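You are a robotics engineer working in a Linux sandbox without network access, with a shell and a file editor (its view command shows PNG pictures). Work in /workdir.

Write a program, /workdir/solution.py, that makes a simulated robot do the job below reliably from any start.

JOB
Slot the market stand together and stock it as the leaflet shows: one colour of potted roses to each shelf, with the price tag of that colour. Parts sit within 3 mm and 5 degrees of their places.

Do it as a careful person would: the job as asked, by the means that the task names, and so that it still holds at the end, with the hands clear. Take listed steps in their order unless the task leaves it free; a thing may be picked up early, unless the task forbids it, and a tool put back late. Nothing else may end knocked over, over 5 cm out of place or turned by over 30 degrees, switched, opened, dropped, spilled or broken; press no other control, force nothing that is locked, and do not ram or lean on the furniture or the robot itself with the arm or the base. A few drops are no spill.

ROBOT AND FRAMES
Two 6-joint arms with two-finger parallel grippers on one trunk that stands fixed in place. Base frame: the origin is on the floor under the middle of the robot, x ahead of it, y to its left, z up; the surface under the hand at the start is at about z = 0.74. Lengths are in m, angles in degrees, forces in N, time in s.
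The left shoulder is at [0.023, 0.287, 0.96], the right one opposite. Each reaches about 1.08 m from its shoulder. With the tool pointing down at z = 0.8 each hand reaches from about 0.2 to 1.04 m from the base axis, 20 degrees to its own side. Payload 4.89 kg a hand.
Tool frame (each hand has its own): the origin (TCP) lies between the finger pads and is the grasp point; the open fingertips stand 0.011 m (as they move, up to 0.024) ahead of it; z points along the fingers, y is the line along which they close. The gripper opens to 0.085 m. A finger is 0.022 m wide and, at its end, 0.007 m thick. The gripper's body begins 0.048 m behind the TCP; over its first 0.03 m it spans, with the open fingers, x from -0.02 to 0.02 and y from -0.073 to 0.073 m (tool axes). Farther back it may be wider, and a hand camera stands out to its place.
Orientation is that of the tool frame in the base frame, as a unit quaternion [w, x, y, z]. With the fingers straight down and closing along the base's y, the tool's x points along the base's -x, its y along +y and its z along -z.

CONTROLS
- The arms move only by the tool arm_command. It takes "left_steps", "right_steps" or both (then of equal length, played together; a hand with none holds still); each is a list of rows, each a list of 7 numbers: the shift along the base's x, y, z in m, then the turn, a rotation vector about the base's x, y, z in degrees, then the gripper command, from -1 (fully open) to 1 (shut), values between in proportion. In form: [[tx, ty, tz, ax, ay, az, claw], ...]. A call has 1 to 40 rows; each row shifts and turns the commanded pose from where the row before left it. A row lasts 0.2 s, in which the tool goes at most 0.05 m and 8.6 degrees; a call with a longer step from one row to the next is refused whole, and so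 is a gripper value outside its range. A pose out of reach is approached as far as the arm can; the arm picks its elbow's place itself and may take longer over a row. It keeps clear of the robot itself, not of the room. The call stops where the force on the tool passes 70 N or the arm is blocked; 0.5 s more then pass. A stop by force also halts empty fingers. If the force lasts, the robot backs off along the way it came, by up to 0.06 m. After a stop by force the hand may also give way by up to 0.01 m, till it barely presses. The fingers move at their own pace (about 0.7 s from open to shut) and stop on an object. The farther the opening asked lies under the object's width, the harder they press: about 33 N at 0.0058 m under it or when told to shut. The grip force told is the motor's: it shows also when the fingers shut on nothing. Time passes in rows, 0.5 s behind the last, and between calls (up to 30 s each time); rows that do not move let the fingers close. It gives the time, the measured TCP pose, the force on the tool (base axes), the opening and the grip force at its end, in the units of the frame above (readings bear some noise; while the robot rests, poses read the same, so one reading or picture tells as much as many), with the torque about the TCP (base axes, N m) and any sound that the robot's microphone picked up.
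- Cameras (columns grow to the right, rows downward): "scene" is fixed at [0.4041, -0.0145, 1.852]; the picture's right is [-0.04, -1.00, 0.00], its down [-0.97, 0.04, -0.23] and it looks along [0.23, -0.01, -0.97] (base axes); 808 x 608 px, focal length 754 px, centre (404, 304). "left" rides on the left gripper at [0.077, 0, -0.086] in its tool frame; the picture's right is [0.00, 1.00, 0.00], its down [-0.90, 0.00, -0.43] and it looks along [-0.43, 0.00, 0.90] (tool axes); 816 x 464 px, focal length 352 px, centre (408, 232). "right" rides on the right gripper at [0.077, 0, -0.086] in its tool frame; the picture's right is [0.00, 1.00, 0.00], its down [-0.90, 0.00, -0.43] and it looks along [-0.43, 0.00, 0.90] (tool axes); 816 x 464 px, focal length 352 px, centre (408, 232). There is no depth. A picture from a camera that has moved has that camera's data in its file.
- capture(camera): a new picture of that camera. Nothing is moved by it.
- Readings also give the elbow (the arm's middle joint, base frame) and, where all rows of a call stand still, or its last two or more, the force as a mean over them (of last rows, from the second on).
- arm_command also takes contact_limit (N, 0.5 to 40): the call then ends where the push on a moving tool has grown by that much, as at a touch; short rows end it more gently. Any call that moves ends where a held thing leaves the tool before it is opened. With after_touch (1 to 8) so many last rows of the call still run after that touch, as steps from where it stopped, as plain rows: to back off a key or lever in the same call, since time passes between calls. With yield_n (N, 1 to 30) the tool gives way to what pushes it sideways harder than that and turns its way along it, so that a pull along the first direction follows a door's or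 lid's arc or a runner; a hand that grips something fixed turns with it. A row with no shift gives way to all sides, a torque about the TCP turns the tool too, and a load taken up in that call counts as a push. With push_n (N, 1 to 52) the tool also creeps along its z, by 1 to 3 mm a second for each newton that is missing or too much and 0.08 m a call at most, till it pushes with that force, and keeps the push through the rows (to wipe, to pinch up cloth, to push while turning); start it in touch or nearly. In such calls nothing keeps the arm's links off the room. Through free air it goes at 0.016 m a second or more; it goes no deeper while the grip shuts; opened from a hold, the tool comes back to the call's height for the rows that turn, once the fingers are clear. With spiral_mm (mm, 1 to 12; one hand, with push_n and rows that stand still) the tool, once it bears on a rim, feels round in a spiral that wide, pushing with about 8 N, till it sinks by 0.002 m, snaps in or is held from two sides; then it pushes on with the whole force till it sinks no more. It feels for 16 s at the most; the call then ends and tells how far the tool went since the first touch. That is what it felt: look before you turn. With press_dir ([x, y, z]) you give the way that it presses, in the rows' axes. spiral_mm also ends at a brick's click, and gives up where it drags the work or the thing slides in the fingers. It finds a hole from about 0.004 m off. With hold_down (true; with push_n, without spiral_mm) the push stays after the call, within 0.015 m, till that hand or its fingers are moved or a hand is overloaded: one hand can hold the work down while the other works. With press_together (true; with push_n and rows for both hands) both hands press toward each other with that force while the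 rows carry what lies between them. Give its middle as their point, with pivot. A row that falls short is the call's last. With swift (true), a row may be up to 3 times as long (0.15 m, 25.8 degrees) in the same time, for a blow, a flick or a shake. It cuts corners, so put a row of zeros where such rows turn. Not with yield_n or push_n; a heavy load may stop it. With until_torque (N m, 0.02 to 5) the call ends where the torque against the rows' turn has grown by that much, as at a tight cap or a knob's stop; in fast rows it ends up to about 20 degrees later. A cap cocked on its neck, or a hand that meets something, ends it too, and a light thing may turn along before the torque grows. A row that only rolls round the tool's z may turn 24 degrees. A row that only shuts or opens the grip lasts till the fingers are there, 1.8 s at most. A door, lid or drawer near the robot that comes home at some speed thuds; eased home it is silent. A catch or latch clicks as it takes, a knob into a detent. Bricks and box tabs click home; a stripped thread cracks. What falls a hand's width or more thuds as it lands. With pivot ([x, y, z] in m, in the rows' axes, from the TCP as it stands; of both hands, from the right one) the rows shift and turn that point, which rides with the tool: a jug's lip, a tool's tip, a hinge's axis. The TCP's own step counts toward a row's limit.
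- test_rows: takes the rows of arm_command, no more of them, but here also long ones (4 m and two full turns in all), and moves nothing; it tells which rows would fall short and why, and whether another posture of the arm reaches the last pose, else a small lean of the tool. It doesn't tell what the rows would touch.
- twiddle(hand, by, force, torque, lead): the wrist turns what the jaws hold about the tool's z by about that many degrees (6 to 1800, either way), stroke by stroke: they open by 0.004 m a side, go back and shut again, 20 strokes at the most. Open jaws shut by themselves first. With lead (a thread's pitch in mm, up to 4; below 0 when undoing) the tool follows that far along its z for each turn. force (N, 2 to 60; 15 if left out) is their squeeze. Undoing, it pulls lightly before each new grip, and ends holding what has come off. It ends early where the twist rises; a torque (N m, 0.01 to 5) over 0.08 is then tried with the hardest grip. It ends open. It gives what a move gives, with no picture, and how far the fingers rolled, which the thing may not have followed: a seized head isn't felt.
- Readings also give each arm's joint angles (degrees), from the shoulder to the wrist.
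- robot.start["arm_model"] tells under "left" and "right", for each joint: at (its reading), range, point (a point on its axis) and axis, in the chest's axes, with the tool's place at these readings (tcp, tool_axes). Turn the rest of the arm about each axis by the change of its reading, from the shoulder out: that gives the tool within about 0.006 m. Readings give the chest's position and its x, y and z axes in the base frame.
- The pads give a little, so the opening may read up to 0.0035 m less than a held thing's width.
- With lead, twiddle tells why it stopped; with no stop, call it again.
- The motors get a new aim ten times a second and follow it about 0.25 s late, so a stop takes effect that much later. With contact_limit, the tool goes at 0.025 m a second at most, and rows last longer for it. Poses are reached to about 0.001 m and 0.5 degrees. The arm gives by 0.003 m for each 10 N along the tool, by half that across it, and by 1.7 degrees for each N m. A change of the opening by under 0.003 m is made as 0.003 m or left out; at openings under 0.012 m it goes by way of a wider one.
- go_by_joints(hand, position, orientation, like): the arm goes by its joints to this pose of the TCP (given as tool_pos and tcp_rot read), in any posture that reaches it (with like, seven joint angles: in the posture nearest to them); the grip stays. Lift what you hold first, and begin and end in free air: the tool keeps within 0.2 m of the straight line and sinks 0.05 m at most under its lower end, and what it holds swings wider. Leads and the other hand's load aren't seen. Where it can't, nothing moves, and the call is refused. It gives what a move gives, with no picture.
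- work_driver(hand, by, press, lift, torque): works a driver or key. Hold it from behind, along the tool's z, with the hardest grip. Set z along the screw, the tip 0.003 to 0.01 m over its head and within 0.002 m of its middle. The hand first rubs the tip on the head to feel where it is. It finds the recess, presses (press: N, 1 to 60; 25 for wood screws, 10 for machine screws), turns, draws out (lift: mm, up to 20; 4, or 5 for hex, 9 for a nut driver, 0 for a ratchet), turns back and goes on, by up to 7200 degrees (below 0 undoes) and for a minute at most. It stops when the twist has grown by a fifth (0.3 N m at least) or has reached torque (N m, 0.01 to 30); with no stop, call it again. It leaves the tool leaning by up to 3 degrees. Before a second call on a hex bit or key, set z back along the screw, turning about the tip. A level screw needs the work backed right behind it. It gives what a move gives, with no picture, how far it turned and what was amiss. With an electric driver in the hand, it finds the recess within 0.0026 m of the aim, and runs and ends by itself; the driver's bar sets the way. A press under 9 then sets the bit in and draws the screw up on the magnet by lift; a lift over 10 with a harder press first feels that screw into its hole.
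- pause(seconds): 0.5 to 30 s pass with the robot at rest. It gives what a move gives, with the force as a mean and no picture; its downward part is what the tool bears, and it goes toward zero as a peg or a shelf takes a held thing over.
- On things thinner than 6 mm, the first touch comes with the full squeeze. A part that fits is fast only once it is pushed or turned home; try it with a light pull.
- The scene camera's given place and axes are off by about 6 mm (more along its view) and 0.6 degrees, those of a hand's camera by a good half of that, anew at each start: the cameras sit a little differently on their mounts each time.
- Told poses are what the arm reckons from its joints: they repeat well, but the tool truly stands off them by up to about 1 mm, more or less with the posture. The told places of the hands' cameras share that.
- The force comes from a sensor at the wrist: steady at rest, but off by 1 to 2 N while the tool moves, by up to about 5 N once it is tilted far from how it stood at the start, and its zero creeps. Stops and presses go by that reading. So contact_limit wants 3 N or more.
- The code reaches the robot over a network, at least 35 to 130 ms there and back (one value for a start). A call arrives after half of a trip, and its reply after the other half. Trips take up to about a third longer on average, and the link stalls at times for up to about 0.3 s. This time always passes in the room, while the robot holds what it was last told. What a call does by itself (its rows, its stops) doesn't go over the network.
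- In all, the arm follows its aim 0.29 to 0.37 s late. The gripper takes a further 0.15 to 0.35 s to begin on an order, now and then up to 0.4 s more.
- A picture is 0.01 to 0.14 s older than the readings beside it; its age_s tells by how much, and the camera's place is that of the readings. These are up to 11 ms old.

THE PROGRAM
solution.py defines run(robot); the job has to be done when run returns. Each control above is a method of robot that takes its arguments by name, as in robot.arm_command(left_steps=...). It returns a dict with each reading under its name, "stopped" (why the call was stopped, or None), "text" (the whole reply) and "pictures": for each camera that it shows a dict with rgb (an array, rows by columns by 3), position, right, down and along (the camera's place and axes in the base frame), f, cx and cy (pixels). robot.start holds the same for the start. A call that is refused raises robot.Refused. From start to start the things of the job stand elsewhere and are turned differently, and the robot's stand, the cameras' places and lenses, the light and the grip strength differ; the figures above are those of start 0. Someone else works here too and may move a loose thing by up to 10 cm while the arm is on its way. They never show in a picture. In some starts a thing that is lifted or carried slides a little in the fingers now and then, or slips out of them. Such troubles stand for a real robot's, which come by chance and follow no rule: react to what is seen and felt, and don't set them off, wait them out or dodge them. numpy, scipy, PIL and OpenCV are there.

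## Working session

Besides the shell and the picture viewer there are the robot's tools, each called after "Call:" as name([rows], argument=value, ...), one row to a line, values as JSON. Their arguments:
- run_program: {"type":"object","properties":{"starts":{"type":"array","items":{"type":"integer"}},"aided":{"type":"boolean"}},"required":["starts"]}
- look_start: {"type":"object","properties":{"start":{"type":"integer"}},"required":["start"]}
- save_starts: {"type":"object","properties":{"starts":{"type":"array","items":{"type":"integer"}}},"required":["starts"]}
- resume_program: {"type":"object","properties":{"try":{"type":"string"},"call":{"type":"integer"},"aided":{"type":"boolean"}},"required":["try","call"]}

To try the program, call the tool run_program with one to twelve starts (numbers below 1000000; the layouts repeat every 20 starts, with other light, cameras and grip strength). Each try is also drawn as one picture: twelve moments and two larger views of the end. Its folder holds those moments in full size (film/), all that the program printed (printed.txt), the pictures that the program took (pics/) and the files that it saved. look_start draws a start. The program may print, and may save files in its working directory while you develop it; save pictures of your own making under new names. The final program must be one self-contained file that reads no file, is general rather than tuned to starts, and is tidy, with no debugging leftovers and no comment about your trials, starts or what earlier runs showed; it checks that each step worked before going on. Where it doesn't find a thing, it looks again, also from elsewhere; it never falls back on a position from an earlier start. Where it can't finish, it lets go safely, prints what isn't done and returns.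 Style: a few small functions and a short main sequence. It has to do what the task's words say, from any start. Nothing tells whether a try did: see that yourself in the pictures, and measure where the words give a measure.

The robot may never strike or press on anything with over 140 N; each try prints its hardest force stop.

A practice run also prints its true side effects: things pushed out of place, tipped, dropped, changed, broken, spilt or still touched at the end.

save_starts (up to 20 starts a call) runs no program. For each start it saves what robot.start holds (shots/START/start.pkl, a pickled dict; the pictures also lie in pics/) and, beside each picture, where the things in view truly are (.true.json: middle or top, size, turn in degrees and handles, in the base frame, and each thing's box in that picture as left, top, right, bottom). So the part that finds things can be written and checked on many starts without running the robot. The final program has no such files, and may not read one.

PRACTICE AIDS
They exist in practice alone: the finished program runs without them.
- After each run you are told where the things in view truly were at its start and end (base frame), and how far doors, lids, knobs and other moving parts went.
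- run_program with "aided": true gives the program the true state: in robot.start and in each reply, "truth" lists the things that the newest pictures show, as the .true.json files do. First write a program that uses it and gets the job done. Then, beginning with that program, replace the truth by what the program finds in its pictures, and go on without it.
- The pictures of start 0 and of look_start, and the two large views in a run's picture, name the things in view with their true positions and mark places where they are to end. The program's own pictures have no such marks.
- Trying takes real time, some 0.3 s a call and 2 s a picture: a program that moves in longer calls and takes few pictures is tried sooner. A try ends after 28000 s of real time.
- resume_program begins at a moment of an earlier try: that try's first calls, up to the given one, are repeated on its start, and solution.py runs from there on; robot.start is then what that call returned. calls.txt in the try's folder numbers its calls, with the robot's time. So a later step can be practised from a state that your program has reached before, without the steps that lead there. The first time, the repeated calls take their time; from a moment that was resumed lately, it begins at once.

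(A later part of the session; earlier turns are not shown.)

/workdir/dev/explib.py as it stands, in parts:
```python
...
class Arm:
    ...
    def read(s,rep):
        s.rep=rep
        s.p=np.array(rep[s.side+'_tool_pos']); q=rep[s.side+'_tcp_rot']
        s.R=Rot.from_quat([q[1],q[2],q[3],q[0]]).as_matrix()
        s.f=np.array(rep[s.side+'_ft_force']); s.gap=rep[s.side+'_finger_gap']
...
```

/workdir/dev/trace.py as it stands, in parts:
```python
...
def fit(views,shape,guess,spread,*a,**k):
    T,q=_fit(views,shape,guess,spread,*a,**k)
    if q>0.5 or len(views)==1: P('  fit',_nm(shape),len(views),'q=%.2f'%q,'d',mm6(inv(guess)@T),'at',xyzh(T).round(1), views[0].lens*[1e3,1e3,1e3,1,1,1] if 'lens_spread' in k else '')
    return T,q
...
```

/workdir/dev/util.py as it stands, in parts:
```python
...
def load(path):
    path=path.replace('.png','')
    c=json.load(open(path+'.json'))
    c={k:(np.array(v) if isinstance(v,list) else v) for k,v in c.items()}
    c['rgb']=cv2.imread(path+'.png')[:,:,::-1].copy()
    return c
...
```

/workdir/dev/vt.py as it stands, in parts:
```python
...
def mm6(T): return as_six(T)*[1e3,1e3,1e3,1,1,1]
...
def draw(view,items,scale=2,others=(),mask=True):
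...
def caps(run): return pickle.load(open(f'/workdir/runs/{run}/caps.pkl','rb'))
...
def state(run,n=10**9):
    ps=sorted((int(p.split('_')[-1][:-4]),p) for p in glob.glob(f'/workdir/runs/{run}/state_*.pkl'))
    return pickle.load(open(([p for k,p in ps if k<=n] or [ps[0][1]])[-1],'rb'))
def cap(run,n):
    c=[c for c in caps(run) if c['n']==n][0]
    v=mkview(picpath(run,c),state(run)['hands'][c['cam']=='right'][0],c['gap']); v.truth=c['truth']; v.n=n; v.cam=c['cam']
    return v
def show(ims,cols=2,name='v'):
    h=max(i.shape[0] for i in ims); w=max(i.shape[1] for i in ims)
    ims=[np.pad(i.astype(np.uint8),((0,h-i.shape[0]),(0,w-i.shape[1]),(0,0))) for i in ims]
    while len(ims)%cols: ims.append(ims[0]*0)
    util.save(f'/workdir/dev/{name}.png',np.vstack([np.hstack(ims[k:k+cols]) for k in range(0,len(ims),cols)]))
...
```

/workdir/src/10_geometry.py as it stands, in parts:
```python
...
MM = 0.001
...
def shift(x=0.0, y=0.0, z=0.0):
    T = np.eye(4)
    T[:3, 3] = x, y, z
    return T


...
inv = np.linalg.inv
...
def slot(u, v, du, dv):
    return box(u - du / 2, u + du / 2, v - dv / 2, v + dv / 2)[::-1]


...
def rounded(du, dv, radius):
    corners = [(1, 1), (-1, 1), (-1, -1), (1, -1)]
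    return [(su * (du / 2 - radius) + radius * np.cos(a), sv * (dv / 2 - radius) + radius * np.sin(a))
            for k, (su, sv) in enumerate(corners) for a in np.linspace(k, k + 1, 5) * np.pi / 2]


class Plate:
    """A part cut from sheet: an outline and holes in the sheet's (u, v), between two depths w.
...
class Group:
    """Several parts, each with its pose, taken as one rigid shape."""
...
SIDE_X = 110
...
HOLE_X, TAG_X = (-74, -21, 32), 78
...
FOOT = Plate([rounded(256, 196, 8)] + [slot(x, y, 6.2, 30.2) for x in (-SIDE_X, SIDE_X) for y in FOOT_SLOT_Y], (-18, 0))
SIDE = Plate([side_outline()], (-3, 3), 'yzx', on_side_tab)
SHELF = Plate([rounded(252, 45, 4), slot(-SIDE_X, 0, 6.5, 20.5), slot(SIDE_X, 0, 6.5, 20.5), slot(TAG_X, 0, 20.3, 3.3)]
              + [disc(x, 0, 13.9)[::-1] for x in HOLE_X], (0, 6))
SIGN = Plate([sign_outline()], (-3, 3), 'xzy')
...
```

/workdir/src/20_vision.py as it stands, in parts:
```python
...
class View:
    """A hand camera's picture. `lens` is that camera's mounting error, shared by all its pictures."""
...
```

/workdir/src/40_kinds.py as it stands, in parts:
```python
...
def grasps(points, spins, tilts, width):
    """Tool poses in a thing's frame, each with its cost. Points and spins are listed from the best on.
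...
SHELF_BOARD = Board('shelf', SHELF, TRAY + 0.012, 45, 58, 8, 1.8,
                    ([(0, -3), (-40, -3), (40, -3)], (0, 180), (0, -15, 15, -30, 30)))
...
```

```bash
cd /workdir; cat > dev/t10.py <<'E'
exec(open('/workdir/dev/vt.py').read())
import re
for R in sys.argv[1:]:
    log=open(f'runs/{R}/log.txt').read().split('\n')
    print(R)
    for l in log:
        if 'fit FOOT' in l and '] [' in l: print('  ',l[:170])
    # all left views before stock
    st=state(R); lens=st['hands'][0][0]
    last=[int(l[1:].split()[0]) for l in log if '===== purple' in l][0]
    cs=[c for c in caps(R) if c['cam']=='left' and c['n']<last]
    vs=[cap(R,c['n']) for c in cs]
    L=lens.copy()
    for v in vs: v.lens=L
    for v in vs:
        s=state(R,v.n); built=[(n,T) for n,T in s['built']]
        names={'foot':FOOT,'side':SIDE,'shelf':SHELF,'sign':SIGN}
        T,q=fit([v],FOOT,st['stand'],(3,3,3,.5,.5,1),others=[(names[n],st['stand']@P) for n,P in built[1:] if n in names] if v.n>32 else ())
        if q>0.5: print(v.n,'q%.2f'%q,'cam',mm6(inv(st['stand'])@v.pose)[:3].round(),'d(base)',(T[:3,3]-st['stand'][:3,3])*1e3, mm6(inv(st['stand'])@T)[3:])
E
python3 dev/t10.py 014_start8 014_start15
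```

```text
014_start8
   [17 26]   fit FOOT 5 q=0.90 d [ 1.72  4.01 -0.68  0.    0.   -0.19] at [706.9  61.2 757.3   0. ] [ 2.55  1.54 -2.91 -0.21  0.07  0.19]
   [17 26]   fit FOOT 6 q=0.87 d [ 0.02 -0.04  0.03  0.    0.   -0.09] at [706.9  61.2 757.3  -0.1] [ 2.27  1.6  -2.92 -0.21  0.11  0.31]
   [34 51]   fit FOOT 5 q=0.89 d [ 0.36  0.59 -0.51  0.    0.    0.18] at [706.4  60.5 757.5   0.2] [-0.95  1.63 -3.35  0.06  0.19 -0.11]
   [34 51]   fit FOOT 6 q=0.88 d [-0.   -0.02 -0.04  0.    0.   -0.21] at [706.4  60.5 757.5  -0. ] [-0.74  1.56 -3.34  0.05  0.13  0.08]
3 q0.88 cam [-207.  180.  423.] d(base) [-0.39  0.89 -0.55] [ 0.3   0.12 -0.02]
5 q0.90 cam [-47. 300. 424.] d(base) [-0.31  0.57 -0.65] [ 0.24 -0.12 -0.03]
7 q0.72 cam [  3. 139. 424.] d(base) [-0.17  0.24 -1.  ] [ 0.16 -0.13 -0.05]
9 q0.93 cam [-109.   -3.  291.] d(base) [-0.1   0.48 -0.76] [ 0.41 -0.13 -0.03]
11 q0.86 cam [-103.  100.  208.] d(base) [-0.25  0.54 -0.66] [ 0.27 -0.15 -0.  ]
13 q0.93 cam [ 17.  79. 247.] d(base) [-0.31  0.6  -0.54] [ 0.21 -0.22 -0.02]
15 q0.90 cam [-203.   -3.  193.] d(base) [-0.21  0.89 -0.62] [ 0.29 -0.08  0.03]
17 q0.88 cam [-64. -91. 235.] d(base) [-0.14  0.46 -0.66] [ 0.14  0.03 -0.  ]
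69 q0.53 cam [-126.  -62.  221.] d(base) [-0.04  2.65 -2.26] [-0.41 -0.2   0.02]
90 q0.65 cam [-60.   2. 277.] d(base) [ 3.55  0.96 -0.9 ] [ 0.01 -0.07 -0.12]
92 q1.00 cam [-107.  314.  181.] d(base) [-0.   -1.51 -1.63] [-0.36  0.01  0.13]
96 q0.64 cam [-126.  -10.  258.] d(base) [ 0.01  1.18 -0.51] [ 0.02 -0.06 -0.  ]
103 q0.76 cam [-60.   1. 313.] d(base) [ 0.77  0.77 -0.98] [ 0.01 -0.05 -0.2 ]
105 q0.93 cam [-107.  240.  181.] d(base) [-0.16  0.6  -0.78] [ 0.01 -0.01 -0.01]
109 q0.52 cam [-125.   39.  295.] d(base) [0.71 0.59 0.16] [0.01 0.06 0.64]
140 q0.59 cam [-61.   1. 349.] d(base) [-0.18  1.94 -5.19] [0.02 0.13 0.19]
142 q0.85 cam [-154.  172.  202.] d(base) [-0.02  0.71 -0.28] [ 0.02  0.05 -0.05]
146 q0.85 cam [-176.   76.  392.] d(base) [-0.5   0.29 -0.5 ] [ 0.    0.32 -0.01]
153 q0.87 cam [-60.   0. 397.] d(base) [ 0.05  0.67 -1.14] [ 0.01 -0.06 -0.2 ]
014_start15
   [17 25]   fit FOOT 5 q=0.89 d [ 4.38 -2.44 -1.1   0.    0.    0.34] at [690.  -30.7 756.9 -92.2] [-2.31 -0.1  -3.39  0.47 -0.11 -0.31]
   [17 25]   fit FOOT 6 q=0.88 d [ 0.01  0.01 -0.01  0.    0.    0.25] at [690.  -30.7 756.9 -92. ] [-2.62 -0.17 -3.36  0.46 -0.02 -0.54]
   [34 48]   fit FOOT 5 q=0.91 d [-2.41 -3.27  0.71  0.    0.   -0.  ] at [691.7 -29.1 758.7 -92. ] [ 2.76 -3.92 -4.38 -0.21 -0.08  0.04]
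   [34 48]   fit FOOT 6 q=0.90 d [-0.    0.01 -0.04  0.    0.   -0.  ] at [691.7 -29.1 758.7 -92. ] [ 2.59 -3.92 -4.35 -0.21 -0.05  0.05]
3 q0.94 cam [-257. -202.  423.] d(base) [-0.25 -2.02 -1.26] [-0.01  0.04 -0.02]
5 q0.98 cam [-383.  -46.  423.] d(base) [ 0.22 -1.85 -1.06] [-0.02  0.03 -0.01]
7 q0.94 cam [-225.    9.  423.] d(base) [ 0.11 -1.58 -0.82] [-0.02  0.04  0.01]
9 q0.85 cam [   5. -108.  291.] d(base) [ 0.19 -1.79 -0.9 ] [-0.06  0.05  0.03]
11 q0.89 cam [-100. -108.  207.] d(base) [-0.18 -1.86 -0.83] [-0.06  0.06  0.02]
13 q0.91 cam [-89.  12. 246.] d(base) [ 0.21 -1.81 -1.11] [-0.    0.07  0.  ]
15 q0.92 cam [   8. -201.  191.] d(base) [ 0.16 -1.75 -1.35] [-0.04  0.02  0.02]
17 q0.96 cam [ 92. -55. 234.] d(base) [ 0.09 -1.77 -1.25] [-0.03  0.02  0.  ]
37 q0.99 cam [-257. -201.  423.] d(base) [-0.26 -1.99 -1.  ] [-0.05  0.01  0.  ]
39 q0.99 cam [-383.  -45.  423.] d(base) [-0.28 -1.51 -0.95] [-0.02  0.03 -0.02]
41 q0.95 cam [-437. -227.  422.] d(base) [-0.53 -1.67 -1.29] [-0.11  0.03 -0.04]
43 q0.94 cam [-225.   10.  423.] d(base) [ 0.08 -1.8  -0.58] [-0.05  0.06  0.01]
45 q0.89 cam [-71. -95. 423.] d(base) [-0.01 -2.05 -1.15] [0.04 0.   0.04]
89 q0.99 cam [-257. -203.  423.] d(base) [-0.33 -2.25 -1.24] [-0.02  0.02 -0.04]
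91 q0.96 cam [-382.  -47.  423.] d(base) [-0.31 -1.54 -0.7 ] [-0.1  -0.02 -0.04]
93 q0.98 cam [-435. -229.  422.] d(base) [-1.09 -1.81 -0.95] [-0.1   0.   -0.05]
95 q0.98 cam [-224.    9.  423.] d(base) [-0.03 -1.83 -0.59] [-0.01  0.    0.  ]
97 q0.62 cam [-316. -111.  179.] d(base) [-0.23 -1.55 -0.34] [-0.04 -0.11 -0.08]
120 q0.94 cam [  7. -63. 277.] d(base) [-0.08 -1.79 -1.12] [ 0.02 -0.01  0.03]
126 q0.85 cam [-126.  -16.  257.] d(base) [ 2.02 -1.67 -5.35] [-0.01 -0.09 -0.02]
147 q0.83 cam [  7. -64. 312.] d(base) [-0.6  -1.54 -1.16] [-0.01  0.01  0.02]
149 q0.95 cam [-246. -100.  179.] d(base) [-0.78 -0.84  0.06] [ 0.07 -0.11  0.06]
153 q0.55 cam [-126.   32.  293.] d(base) [-1.36 -1.48  0.81] [-0.04 -0.    0.09]
170 q0.81 cam [  7. -65. 348.] d(base) [-1.45 -1.52 -2.57] [-0.25 -0.03 -0.07]
172 q1.00 cam [-258. -204.  423.] d(base) [-1.91 -1.53 -0.56] [ 0.08  0.07 -0.07]
174 q0.93 cam [-384.  -47.  423.] d(base) [-1.59 -1.82 -1.11] [-0.14  0.06 -0.13]
176 q0.98 cam [-438. -230.  422.] d(base) [-2.15 -1.08 -0.21] [-0.04 -0.01 -0.06]
178 q0.97 cam [-225.    8.  422.] d(base) [-0.86 -1.81 -0.84] [-0.05  0.03  0.06]
180 q0.96 cam [-171. -136.  201.] d(base) [-1.54 -1.8  -1.24] [ 0.02  0.1  -0.05]
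184 q0.94 cam [-174.   72.  390.] d(base) [-1.34 -1.24  0.54] [-0.05  0.01 -0.09]
191 q0.77 cam [  7. -64. 397.] d(base) [-1.07 -1.5  -0.45] [ 0.01 -0.03 -0.07]
```

```bash
cd /workdir; grep -h "held SHELF" runs/014_start*/log.txt | awk 'NR%2==1' | cut -c1-120; cat > dev/t11.py <<'E'
exec(open('/workdir/dev/vt.py').read())
R='014_start8'
v=cap(R,69)
g=SHELF_BOARD.grasps[0][1]
held=inv(g); held[0,3]+=0.0008; held[2,3]-=0.0005
sh=Group([(SHELF,held)])
T,q=fit([v],sh,v.tool,(3,3,3,1,1,1),reaches=(8,5,3,2))
print(q,mm6(inv(v.tool)@T))
st=state(R,69)
im=draw(v,[(SHELF,T@held)],2)
show([im],1)
E
python3 dev/t11.py
```

```text
[69 128]   fit held SHELF 1 q=0.81 d [-0.86 -0.02  0.35  0.04 -0.03 -0.19] at [619.6  17.3 890.5 103.3] 
[82 154]   fit held SHELF 1 q=0.86 d [-0.79  0.03  0.28  0.11 -0.04  0.04] at [668.   29.4 927.5 103. ] 
[95 180]   fit held SHELF 1 q=0.84 d [-0.83  0.01  0.27  0.09 -0.03  0.15] at [716.1  40.  962.8 103. ] 
[67 130]   fit held SHELF 1 q=0.82 d [ 0.27 -0.19  0.13  0.05 -0.04 -0.05] at [653.1 -76.8 891.5  90.1] 
[85 162]   fit held SHELF 1 q=0.87 d [ 0.52 -0.19  0.34  0.03 -0.12  0.04] at [704.4 -75.7 925.5  90.5] 
[100 192]   fit held SHELF 1 q=0.84 d [ 0.36 -0.18  0.4   0.04 -0.01  0.11] at [755.  -76.8 962.2  90.3] 
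[101 256]   fit held SHELF 1 q=0.79 d [-0.97  0.02  0.59  0.    0.02 -0.03] at [629.9  19.3 888.4  88.3] 
[126 294]   fit held SHELF 1 q=0.86 d [-0.91  0.04  0.22 -0.02 -0.02  0.07] at [678.3  18.3 926.1  87.9] 
[153 333]   fit held SHELF 1 q=0.82 d [-0.79  0.04  0.27  0.01 -0.01 -0.09] at [727.2  17.  961.8  88.1] 
[76 136]   fit held SHELF 1 q=0.71 d [ 1.02  0.35 -0.23  0.01  0.02 -0.17] at [632.5  30.3 890.3 169.3] 
[89 161]   fit held SHELF 1 q=0.72 d [ 1.07  0.35 -0.39 -0.02  0.09  0.18] at [643.5  78.8 927.8 169. ] 
[102 182]   fit held SHELF 1 q=0.77 d [ 0.96  0.35 -0.48 -0.06 -0.07 -0.16] at [652.  128.  966.  169.7] 
[69 143]   fit held SHELF 1 q=0.76 d [ 0.91 -0.21 -0.1   0.08  0.07  0.16] at [657.7  -3.  889.9 180. ] 
[96 182]   fit held SHELF 1 q=0.80 d [ 0.71 -0.23 -0.04  0.04 -0.08  0.09] at [657.5  48.6 926.6 179.9] 
[109 206]   fit held SHELF 1 q=0.83 d [ 0.96 -0.19  0.11  0.09 -0.   -0.  ] at [ 657.9   98.7  963.5 -180. ] 
0.7684210526315789 [ 0.96 -0.17  0.37  0.22  0.18  0.17]
```

View /workdir/dev/v.png

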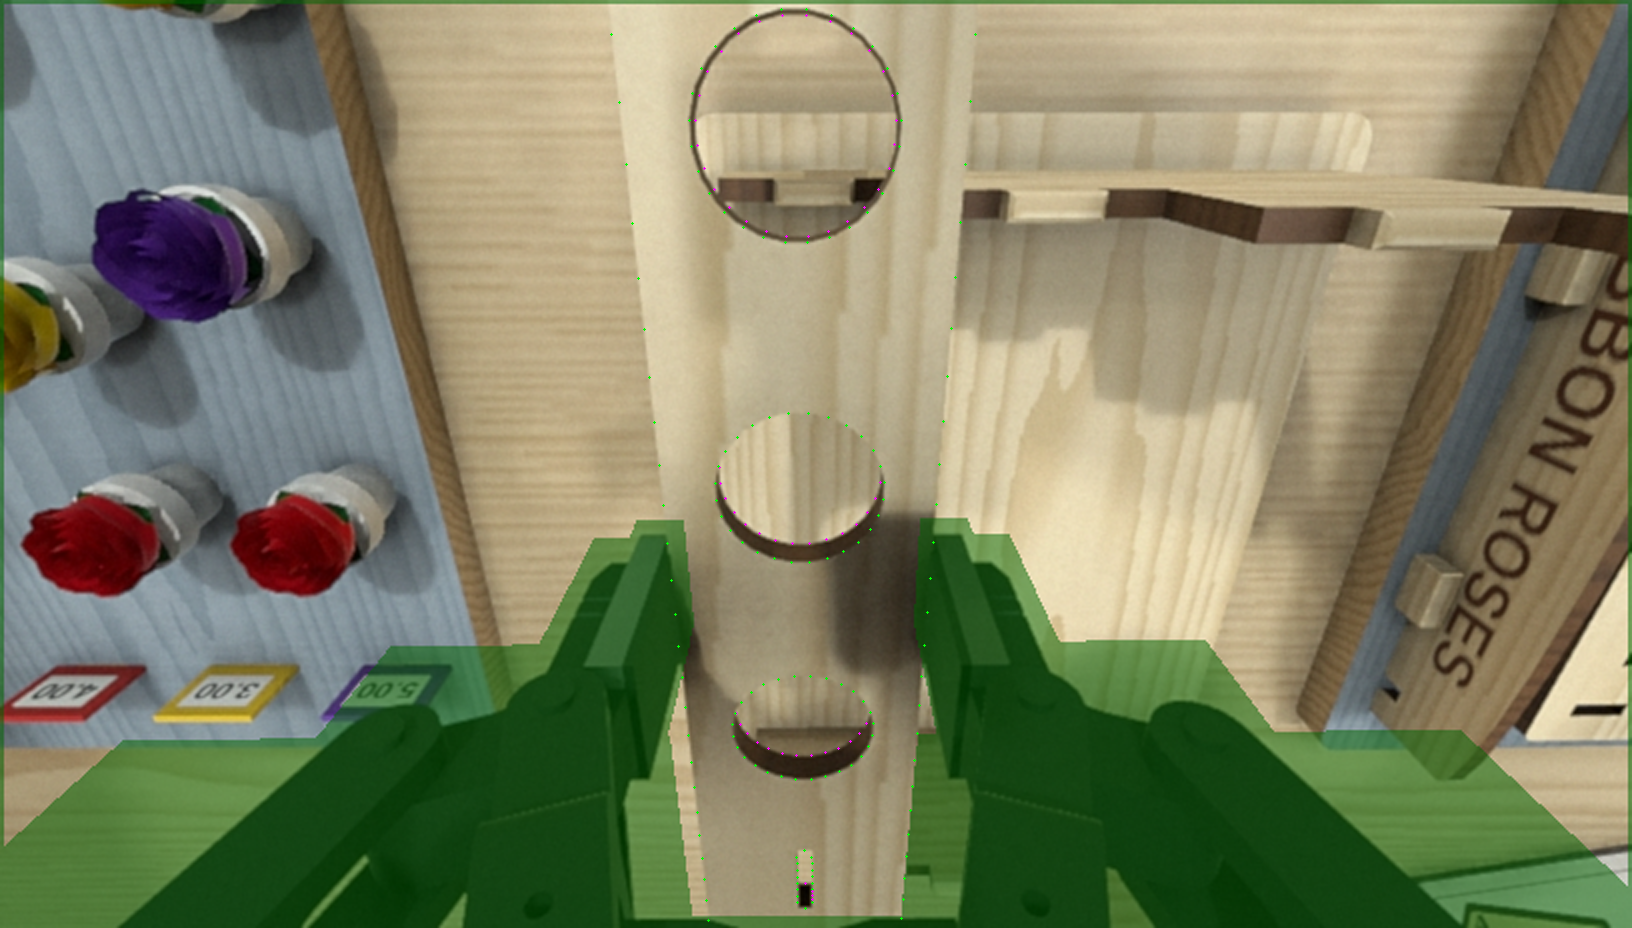

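```bash
cd /workdir; grep -h -A1 "===== shelf" runs/014_start{0,13,15,2,8}/log.txt | grep plan | cut -c1-140; cat > dev/t11.py <<'E'
exec(open('/workdir/dev/vt.py').read())
import re
ENDS=Plate([rounded(252, 45, 4), slot(-SIDE_X, 0, 6.5, 20.5), slot(SIDE_X, 0, 6.5, 20.5)],(0,6))
def part(keep):
    import copy
    p=copy.copy(SHELF); k=keep(SHELF.points/MM)
    for a in ('points','tangents','normals','inwards','light'): setattr(p,a,getattr(SHELF,a)[k])
    return p
parts={'L end':part(lambda p:p[:,0]<-120),'L slot':part(lambda p:(abs(p[:,0]+110)<5)&(abs(p[:,1])<15)),
 **{f'h{x}':part(lambda p,x=x:np.hypot(p[:,0]-x,p[:,1])<15) for x in HOLE_X},'tag':part(lambda p:(abs(p[:,0]-78)<12)&(abs(p[:,1])<5)),
 'R slot':part(lambda p:(abs(p[:,0]-110)<5)&(abs(p[:,1])<15)),'R end':part(lambda p:p[:,0]>120)}
print(list(parts))
for R in ['014_start0','014_start13','014_start15','014_start2','014_start8']:
    st=state(R,0); st=[s for s in [state(R,n) for n in (0,50,70,90)] if s['loose'].get('shelf')][0]
    cs=[c for c in caps(R) if c['cam']=='left' and c['n']<=17]
    vs=[cap(R,c['n']) for c in cs]
    for T in st['loose']['shelf']:
        T,q=fit(vs,SHELF,T,(2,2,1,0,0,1))
        out=[]
        for n,p in parts.items():
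            U,q=fit(vs,p,T,(2,0,0,0,0,0),reaches=(3,2,2)); out.append((inv(T)@U)[0,3]*1e3)
        print(R,np.array(out))
E
python3 dev/t11.py
```

```text
[62 112]   plan 0.5 left at [657. 407. 770.   4.] grasp [-0.  0. 19.  0. -0.  0.] tool [657. 407. 789.   0.  -0.   4.]
[76 141]   plan 0.5 left at [663. 334. 770.   4.] grasp [-0.  0. 19.  0. -0.  0.] tool [663. 334. 789.   0.  -0.   4.]
[89 167]   plan 0.5 left at [669. 261. 770.   5.] grasp [-0.  0. 19.  0. -0.  0.] tool [669. 261. 789.   0.  -0.   5.]
[60 113]   plan 0.5 left at [678. 129. 770.   6.] grasp [-0.  0. 19.  0. -0.  0.] tool [678. 129. 789.   0.  -0.   6.]
[79 148]   plan 0.5 left at [671. 202. 770.   6.] grasp [-0.  0. 19.  0. -0.  0.] tool [671. 202. 789.   0.  -0.   6.]
[94 178]   plan 0.5 left at [663. 274. 770.   6.] grasp [-0.  0. 19.  0. -0.  0.] tool [663. 274. 789.   0.  -0.   6.]
[120 280]   plan 0.6 left at [658. 379. 770.   8.] grasp [-0.  0. 19.  0. -0.  0.] tool [658. 379. 789.   0.  -0.   8.]
[147 320]   plan 0.6 left at [678. 234. 770.   8.] grasp [-0.  0. 19.  0. -0.  0.] tool [678. 234. 789.   0.  -0.   8.]
[69 121]   plan 0.1 left at [680. 405. 770.   2.] grasp [-0.  0. 19.  0. -0.  0.] tool [680. 405. 789.   0.  -0.   2.]
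[83 147]   plan 0.1 left at [677. 478. 770.   2.] grasp [-0.  0. 19.  0. -0.  0.] tool [677. 478. 789.   0.  -0.   2.]
[96 172]   plan 0.1 left at [682. 332. 770.   2.] grasp [-0.  0. 19.  0. -0.  0.] tool [682. 332. 789.   0.  -0.   2.]
[62 126]   plan 0.0 left at [675. 447. 770.   1.] grasp [-0.  0. 19.  0. -0.  0.] tool [675. 447. 789.   0.  -0.   1.]
[90 169]   plan 0.0 left at [676. 375. 770.   1.] grasp [-0.  0. 19.  0. -0.  0.] tool [676. 375. 789.   0.  -0.   1.]
[103 194]   plan 0.0 left at [677. 302. 770.   1.] grasp [-0.  0. 19.  0. -0.  0.] tool [677. 302. 789.   0.  -0.   1.]
['L end', 'L slot', 'h-74', 'h-21', 'h32', 'tag', 'R slot', 'R end']
014_start0 [-0.18 -0.1  -0.11  0.05  0.07  0.12  0.16  0.13]
014_start0 [-0.2  -0.06 -0.12  0.01 -0.01  0.27  0.03  0.14]
014_start0 [-0.08 -0.03 -0.04  0.02  0.03  0.1  -0.04  0.13]
014_start13 [ 0.05  0.04 -0.22 -0.03 -0.02  0.11 -0.02  0.11]
014_start13 [ 0.06  0.1  -0.12  0.   -0.05 -0.08 -0.03  0.05]
014_start13 [ 0.08  0.05 -0.   -0.06 -0.03  0.14 -0.04  0.05]
014_start15 [-0.06 -0.02 -0.09  0.02  0.04  0.31  0.03  0.12]
014_start15 [-0.07 -0.06 -0.05  0.04  0.03  0.07 -0.02  0.1 ]
014_start2 [-0.14 -0.07 -0.04  0.07  0.09  0.39  0.07  0.17]
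014_start2 [-0.31 -0.25 -0.15 -0.04  0.08  0.42  0.17  0.17]
014_start2 [-0.3  -0.19 -0.07 -0.03  0.11  0.19  0.24  0.32]
014_start8 [-0.07  0.04  0.08 -0.   -0.02  0.03 -0.06 -0.06]
014_start8 [-0.02  0.1  -0.03  0.03  0.02  0.12 -0.04 -0.05]
014_start8 [ 0.   -0.02 -0.03  0.04  0.09  0.35  0.01  0.02]
```

```bash
cd /workdir; cat > dev/t11.py <<'E'
exec(open('/workdir/dev/vt.py').read())
for s in range(20):
    st=pickle.load(open(f'shots/{s}/start.pkl','rb'))
    out=[]
    for n in ('left','right'):
        w,x,y,z=st[n+'_tcp_rot']; T=shift(*st[n+'_tool_pos']); T[:3,:3]=Rotation.from_quat([x,y,z,w]).as_matrix()
        v=View(st['pictures'][n],np.zeros(6),0.085)
        out.append(mm6(inv(T)@v.tool)); out.append([v.f])
    print(s,*map(np.array,out),st['pictures']['scene']['f'],st['pictures']['scene']['rgb'].shape)
E
python3 dev/t11.py
```

```text
0 [ 0.61  0.45  0.51 -0.02  0.01  0.03] [352.1] [-0.11  0.01 -0.41 -0.09 -0.01 -0.05] [352.1] 754.1 (608, 808, 3)
1 [-0.71 -0.08  0.68 -0.    0.06 -0.01] [352.1] [-0.48 -0.07 -0.49 -0.03  0.08  0.  ] [352.1] 671.5 (608, 808, 3)
2 [-1.28 -0.01  0.73 -0.06  0.06  0.08] [352.1] [-0.15  0.24 -0.66 -0.09  0.03  0.08] [352.1] 738.2 (608, 808, 3)
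3 [ 0.68  0.98  0.58 -0.05  0.06 -0.  ] [352.1] [ 0.12  0.29 -0.58 -0.09  0.01  0.1 ] [352.1] 666.2 (608, 808, 3)
4 [ 0.29  1.43  0.79  0.   -0.01  0.02] [352.1] [ 0.52 -0.01 -0.78 -0.08  0.01 -0.05] [352.1] 712.0 (608, 808, 3)
5 [ 0.75  0.42  0.92 -0.    0.16  0.11] [352.1] [ 0.03  0.03 -0.5  -0.    0.15  0.05] [352.1] 733.3 (608, 808, 3)
6 [0.88 0.41 0.68 0.03 0.1  0.03] [352.1] [ 0.32 -0.13 -0.7   0.07  0.08  0.02] [352.1] 636.6 (608, 808, 3)
7 [ 0.55 -1.25  0.64  0.11  0.03  0.03] [352.1] [-0.04 -0.32 -0.66  0.12 -0.01  0.04] [352.1] 664.6 (608, 808, 3)
8 [-1.01 -0.51  0.58  0.04  0.06  0.  ] [352.1] [-0.25 -0.16 -0.55  0.07  0.04 -0.08] [352.1] 494.3 (608, 808, 3)
9 [ 0.04 -1.24  0.75 -0.06  0.    0.1 ] [352.1] [-0.06 -0.03 -0.75 -0.08 -0.04  0.04] [352.1] 638.0 (608, 808, 3)
10 [ 0.62  1.16  1.22 -0.06  0.01  0.02] [352.1] [ 0.05  0.11 -0.67 -0.06  0.1  -0.02] [352.1] 835.2 (608, 808, 3)
11 [ 0.94 -0.71  0.73 -0.05  0.14  0.07] [352.1] [ 0.06 -0.08 -0.87 -0.08  0.05  0.07] [352.1] 712.0 (608, 808, 3)
12 [-0.23 -1.32  0.76 -0.02  0.04  0.04] [352.1] [-0.24 -0.18 -0.66 -0.07  0.11  0.06] [352.1] 682.8 (608, 808, 3)
13 [-0.42 -0.94  0.48  0.08 -0.01 -0.06] [352.1] [-0.49  0.05 -0.69  0.02  0.01 -0.02] [352.1] 591.9 (608, 808, 3)
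14 [-1.19 -0.47  1.    0.01  0.07  0.05] [352.1] [-0.33 -0.1  -0.84 -0.01  0.05  0.08] [352.1] 511.6 (608, 808, 3)
15 [ 0.82 -1.25  0.91  0.05  0.08  0.01] [352.1] [-0.27 -0.26 -0.48  0.07  0.09 -0.  ] [352.1] 702.5 (608, 808, 3)
16 [ 1.29 -0.59  0.89  0.06 -0.01 -0.  ] [352.1] [ 0.38 -0.18 -0.82  0.06 -0.02 -0.01] [352.1] 508.5 (608, 808, 3)
17 [ 0.22  1.05  0.52 -0.01  0.02 -0.02] [352.1] [-0.05  0.15 -1.06 -0.04  0.03  0.  ] [352.1] 684.7 (608, 808, 3)
18 [-1.11 -0.58  0.89  0.02 -0.01 -0.  ] [352.1] [-0.24  0.31 -0.92 -0.03 -0.05 -0.03] [352.1] 778.9 (608, 808, 3)
19 [ 0.38  0.04  0.57  0.02  0.05 -0.05] [352.1] [-0.03 -0.04 -0.74 -0.03  0.04  0.03] [352.1] 676.2 (608, 808, 3)
```

```bash
cd /workdir; head -c 1200 runs/014_start8/calls.txt; echo; cat runs/014_start8/pics/$(ls runs/014_start8/pics | grep left.json | sed -n 10p); echo; ls runs/014_start8/pics | head -8; cat dev/xlib.py | head -40; ls runs/004_start1 runs/005_start0
```

```text
1 2.2 s arm_command
2 3.6 s arm_command
3 3.7 s capture
4 5.7 s arm_command
5 5.8 s capture
6 7.7 s arm_command
7 7.8 s capture
8 10.8 s arm_command
9 10.9 s capture
10 13.9 s arm_command
11 14.1 s capture
12 17.7 s arm_command
13 17.8 s capture
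14 22.8 s arm_command
15 22.9 s capture
16 26.5 s arm_command
17 26.6 s capture
18 30.0 s arm_command
19 31.8 s arm_command
20 32.0 s capture
21 34.0 s arm_command
22 34.1 s capture
23 36.0 s arm_command
24 36.1 s capture
25 39.3 s arm_command
26 39.4 s capture
27 41.6 s arm_command
28 41.8 s capture
29 44.2 s arm_command
30 44.4 s capture
31 48.2 s arm_command
32 48.3 s capture
33 50.7 s arm_command
34 50.9 s capture
35 72.9 s arm_command
36 73.0 s capture
37 76.7 s arm_command
38 78.1 s arm_command
39 83.1 s arm_command
40 83.2 s capture
41 84.5 s arm_command
42 88.3 s arm_command
43 90.7 s arm_command
44 92.1 s arm_command
45 93.5 s arm_command
46 97.0 s arm_command
47 97.1 s capture
48 100.1 s arm_command
49 100.2 s capture
50 103.8 s arm_command
51 105.2 s arm_command
52 109.4 s arm_command
53 109.5 s capture
54 110.8 s arm_command
55 114.6 s arm_command
56 116.4 s arm_command
57 117.3 s arm_command
58 119.6 s arm_command
59 121.0 s ar
{"position": [0.5994, 0.4446, 0.9335], "right": [-0.0172, 0.9999, 0.0037], "down": [0.9017, 0.0138, 0.4322], "along": [0.4321, 0.0108, -0.9018], "f": 352.1, "cx": 408.0, "cy": 232.0, "age_s": 0.041}
000_left.json
000_left.png
000_right.json
000_right.png
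000_scene.json
000_scene.png
003_left.json
003_left.png

import time, os
np.set_printoptions(precision=2,suppress=True,linewidth=170)
def P(*a):
    print(*a,file=open('log.txt','a'))
def mm6(T): return as_six(T)*[1e3,1e3,1e3,1,1,1]
def xyzh(T): return np.r_[T[:3,3]*1e3,heading(T)]
def st(h,tag=''):
    P(tag,h.reply['clock'],as_six(h.pose)[:3]*1e3,'F',h.force,'M',h.reply[h.name+'_moment'],'gap',h.gap,h.reply['stopped'] or '', *[l for l in h.reply['text'].split('\n') if not l.startswith(('left','right','chest','clock','stopped'))])
Z=np.zeros(6)
def hands(robot):
    import pickle
    if 'arm_model' not in robot.start:
        robot.start['arm_model']=pickle.load(open('/workdir/shots/0/start.pkl','rb'))['arm_model']
    L=Hand(robot,'left'); R=Hand(robot,'right')
    L.lens[:]=[-0.81e-3,2.11e-3,2.88e-3,-0.16,0.32,0]; R.lens[:]=[1.16e-3,1.35e-3,-2.18e-3,-0.19,-0.54,0.23]
    return L,R
runs/004_start1:
calls.txt
film
film.png
pics
printed.txt
solution.py

runs/005_start0:
calls.txt
film
film.png
log.txt
pics
printed.txt
solution.py
```

```bash
cd /workdir
grep -h "left the\|leaves\|no longer" runs/01[34]*/log.txt | cut -c1-260 | head; grep -h "LACKS" runs/014_start15/log.txt | sed 's/{.*}//' | head -12
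python3 - <<'E'
import json,glob,pickle,numpy as np
for s in (2,4,11,13,15,17,18):
    seen=set()
    for c in ('scene','left','right'):
        for t in json.load(open(f'/workdir/shots/{s}/pics/000_{c}.true.json'))['things']:
            if t['name']=='potted rose' and (t.get('tilt') or t['centre'][2]<0.78) and tuple(t['centre']) not in seen: seen.add(tuple(t['centre'])); print(s,{k:v for k,v in t.items() if k!='box'})
st=pickle.load(open('/workdir/shots/0/start.pkl','rb')); m=st['arm_model']['right']
for k in m: print(k,m[k])
E
```

```text
[19 206]     l 17  [658.6 339.3 969.5] F [ 0.8  1.2 -0.6] M [-0.17  0.12 -0.01] gap 39.2 stopped in row 7 (left hand): the held thing left the tool; the commanded pose is now the measured one heard: thud
[19 206] TROUBLE in set_in the left arm stopped in row 7 (left hand): the held thing left the tool; the commanded pose is now the measured one
<run_path>.Trouble: the left arm stopped in row 7 (left hand): the held thing left the tool; the commanded pose is now the measured one
[233 463]     r 2  [726.2 -62.4 982. ] F [0.  0.  0.4] M [-0.01  0.01  0.02] gap 24.1 stopped in row 2 (right hand): the held thing left the tool; the commanded pose is now the measured one heard: thud
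[530 890]     r 11  [ 575.8 -103.4  929. ] F [0.8 0.  0.5] M [0.02 0.11 0.01] gap 32.8 stopped in row 11 (right hand): the held thing left the tool; the commanded pose is now the measured one heard: thud
[462 654]     r 2  [766.6  56.1 945.7] F [ 0.7 -0.3  0.4] M [0.04 0.07 0.02] gap 31.2 stopped in row 2 (right hand): the held thing left the tool; the commanded pose is now the measured one
[34 48] stock 16 32s  LACKS ['yellow rose', 'shelf']
[43 77] stock 20 19s  LACKS ['yellow rose', 'shelf', 'sign']
[45 98] stock 21 21s  LACKS ['yellow rose', 'shelf', 'sign']
[54 130] stock 25 21s  LACKS ['shelf', 'sign']
[60 158] stock 28 24s  LACKS ['shelf', 'sign']
[95 242] stock 4 1s  LACKS ['yellow rose', 'red rose', 'purple rose']
[178 364] stock 4 2s  LACKS ['yellow rose', 'red rose', 'purple rose']
[200 404] stock 4 1s  LACKS []
[271 502] stock 4 0s  LACKS []
[369 614] stock 4 1s  LACKS ['purple tag']
[375 622] stock 7 1s  LACKS ['purple tag']
[384 634] stock 11 1s  LACKS ['purple tag']
2 {'name': 'potted rose', 'centre': [0.51, -0.333, 0.756], 'size': [0.032, 0.032, 0.048], 'yaw': 89.0, 'tilt': 90, 'foot_top_z': [0.733, 0.778]}
2 {'name': 'potted rose', 'centre': [0.993, -0.285, 0.764], 'size': [0.032, 0.032, 0.048], 'yaw': -19.0, 'tilt': 0, 'foot_top_z': [0.74, 0.788]}
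4 {'name': 'potted rose', 'centre': [0.459, -0.331, 0.756], 'size': [0.032, 0.032, 0.048], 'yaw': -87.0, 'tilt': 90, 'foot_top_z': [0.737, 0.775]}
11 {'name': 'potted rose', 'centre': [0.566, -0.336, 0.756], 'size': [0.032, 0.032, 0.048], 'yaw': 95.0, 'tilt': 90, 'foot_top_z': [0.733, 0.779]}
13 {'name': 'potted rose', 'centre': [0.597, -0.67, 0.756], 'size': [0.032, 0.032, 0.048], 'yaw': -172.0, 'tilt': 90, 'foot_top_z': [0.739, 0.773]}
15 {'name': 'potted rose', 'centre': [0.894, -0.556, 0.756], 'size': [0.032, 0.032, 0.048], 'yaw': -7.0, 'tilt': 90, 'foot_top_z': [0.739, 0.773]}
17 {'name': 'potted rose', 'centre': [0.795, -0.548, 0.756], 'size': [0.032, 0.032, 0.048], 'yaw': -171.0, 'tilt': 90, 'foot_top_z': [0.734, 0.778]}
18 {'name': 'potted rose', 'centre': [0.924, -0.553, 0.756], 'size': [0.032, 0.032, 0.048], 'yaw': 86.0, 'tilt': 90, 'foot_top_z': [0.734, 0.778]}
at [-6.92, -1.07, 0.0, 113.79, 112.76, 89.96, -6.94]
range [[-170.0, 170.0], [-95.0, 112.0], [0.0, 0.0], [2.0, 164.0], [-66.0, 273.0], [-170.0, 170.0], [-175.0, 175.0]]
point [[0.06, -0.42, 0.0], [0.0766, -0.283, 0.0], [0.0766, -0.283, 0.0], [0.053, -0.4121, 0.4249], [0.4119, -0.4556, 0.2735], [0.4272, -0.3296, 0.2735], [0.5266, -0.3416, 0.1736]]
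axis [[0.0, 0.0, 1.0], [0.1204, 0.9927, 0.0], [0.0, 0.0, 0.0], [0.1204, 0.9927, 0.0], [-0.1204, -0.9927, 0.0], [-0.9927, 0.1204, -0.0007], [0.0008, 0.0005, -1.0]]
slides [False, False, False, False, False, False, False]
tcp [0.5267, -0.3415, 0.0316]
tool_axes [[-1.0, -0.0004, -0.0008], [-0.0004, 1.0, 0.0005], [0.0008, 0.0005, -1.0]]
```

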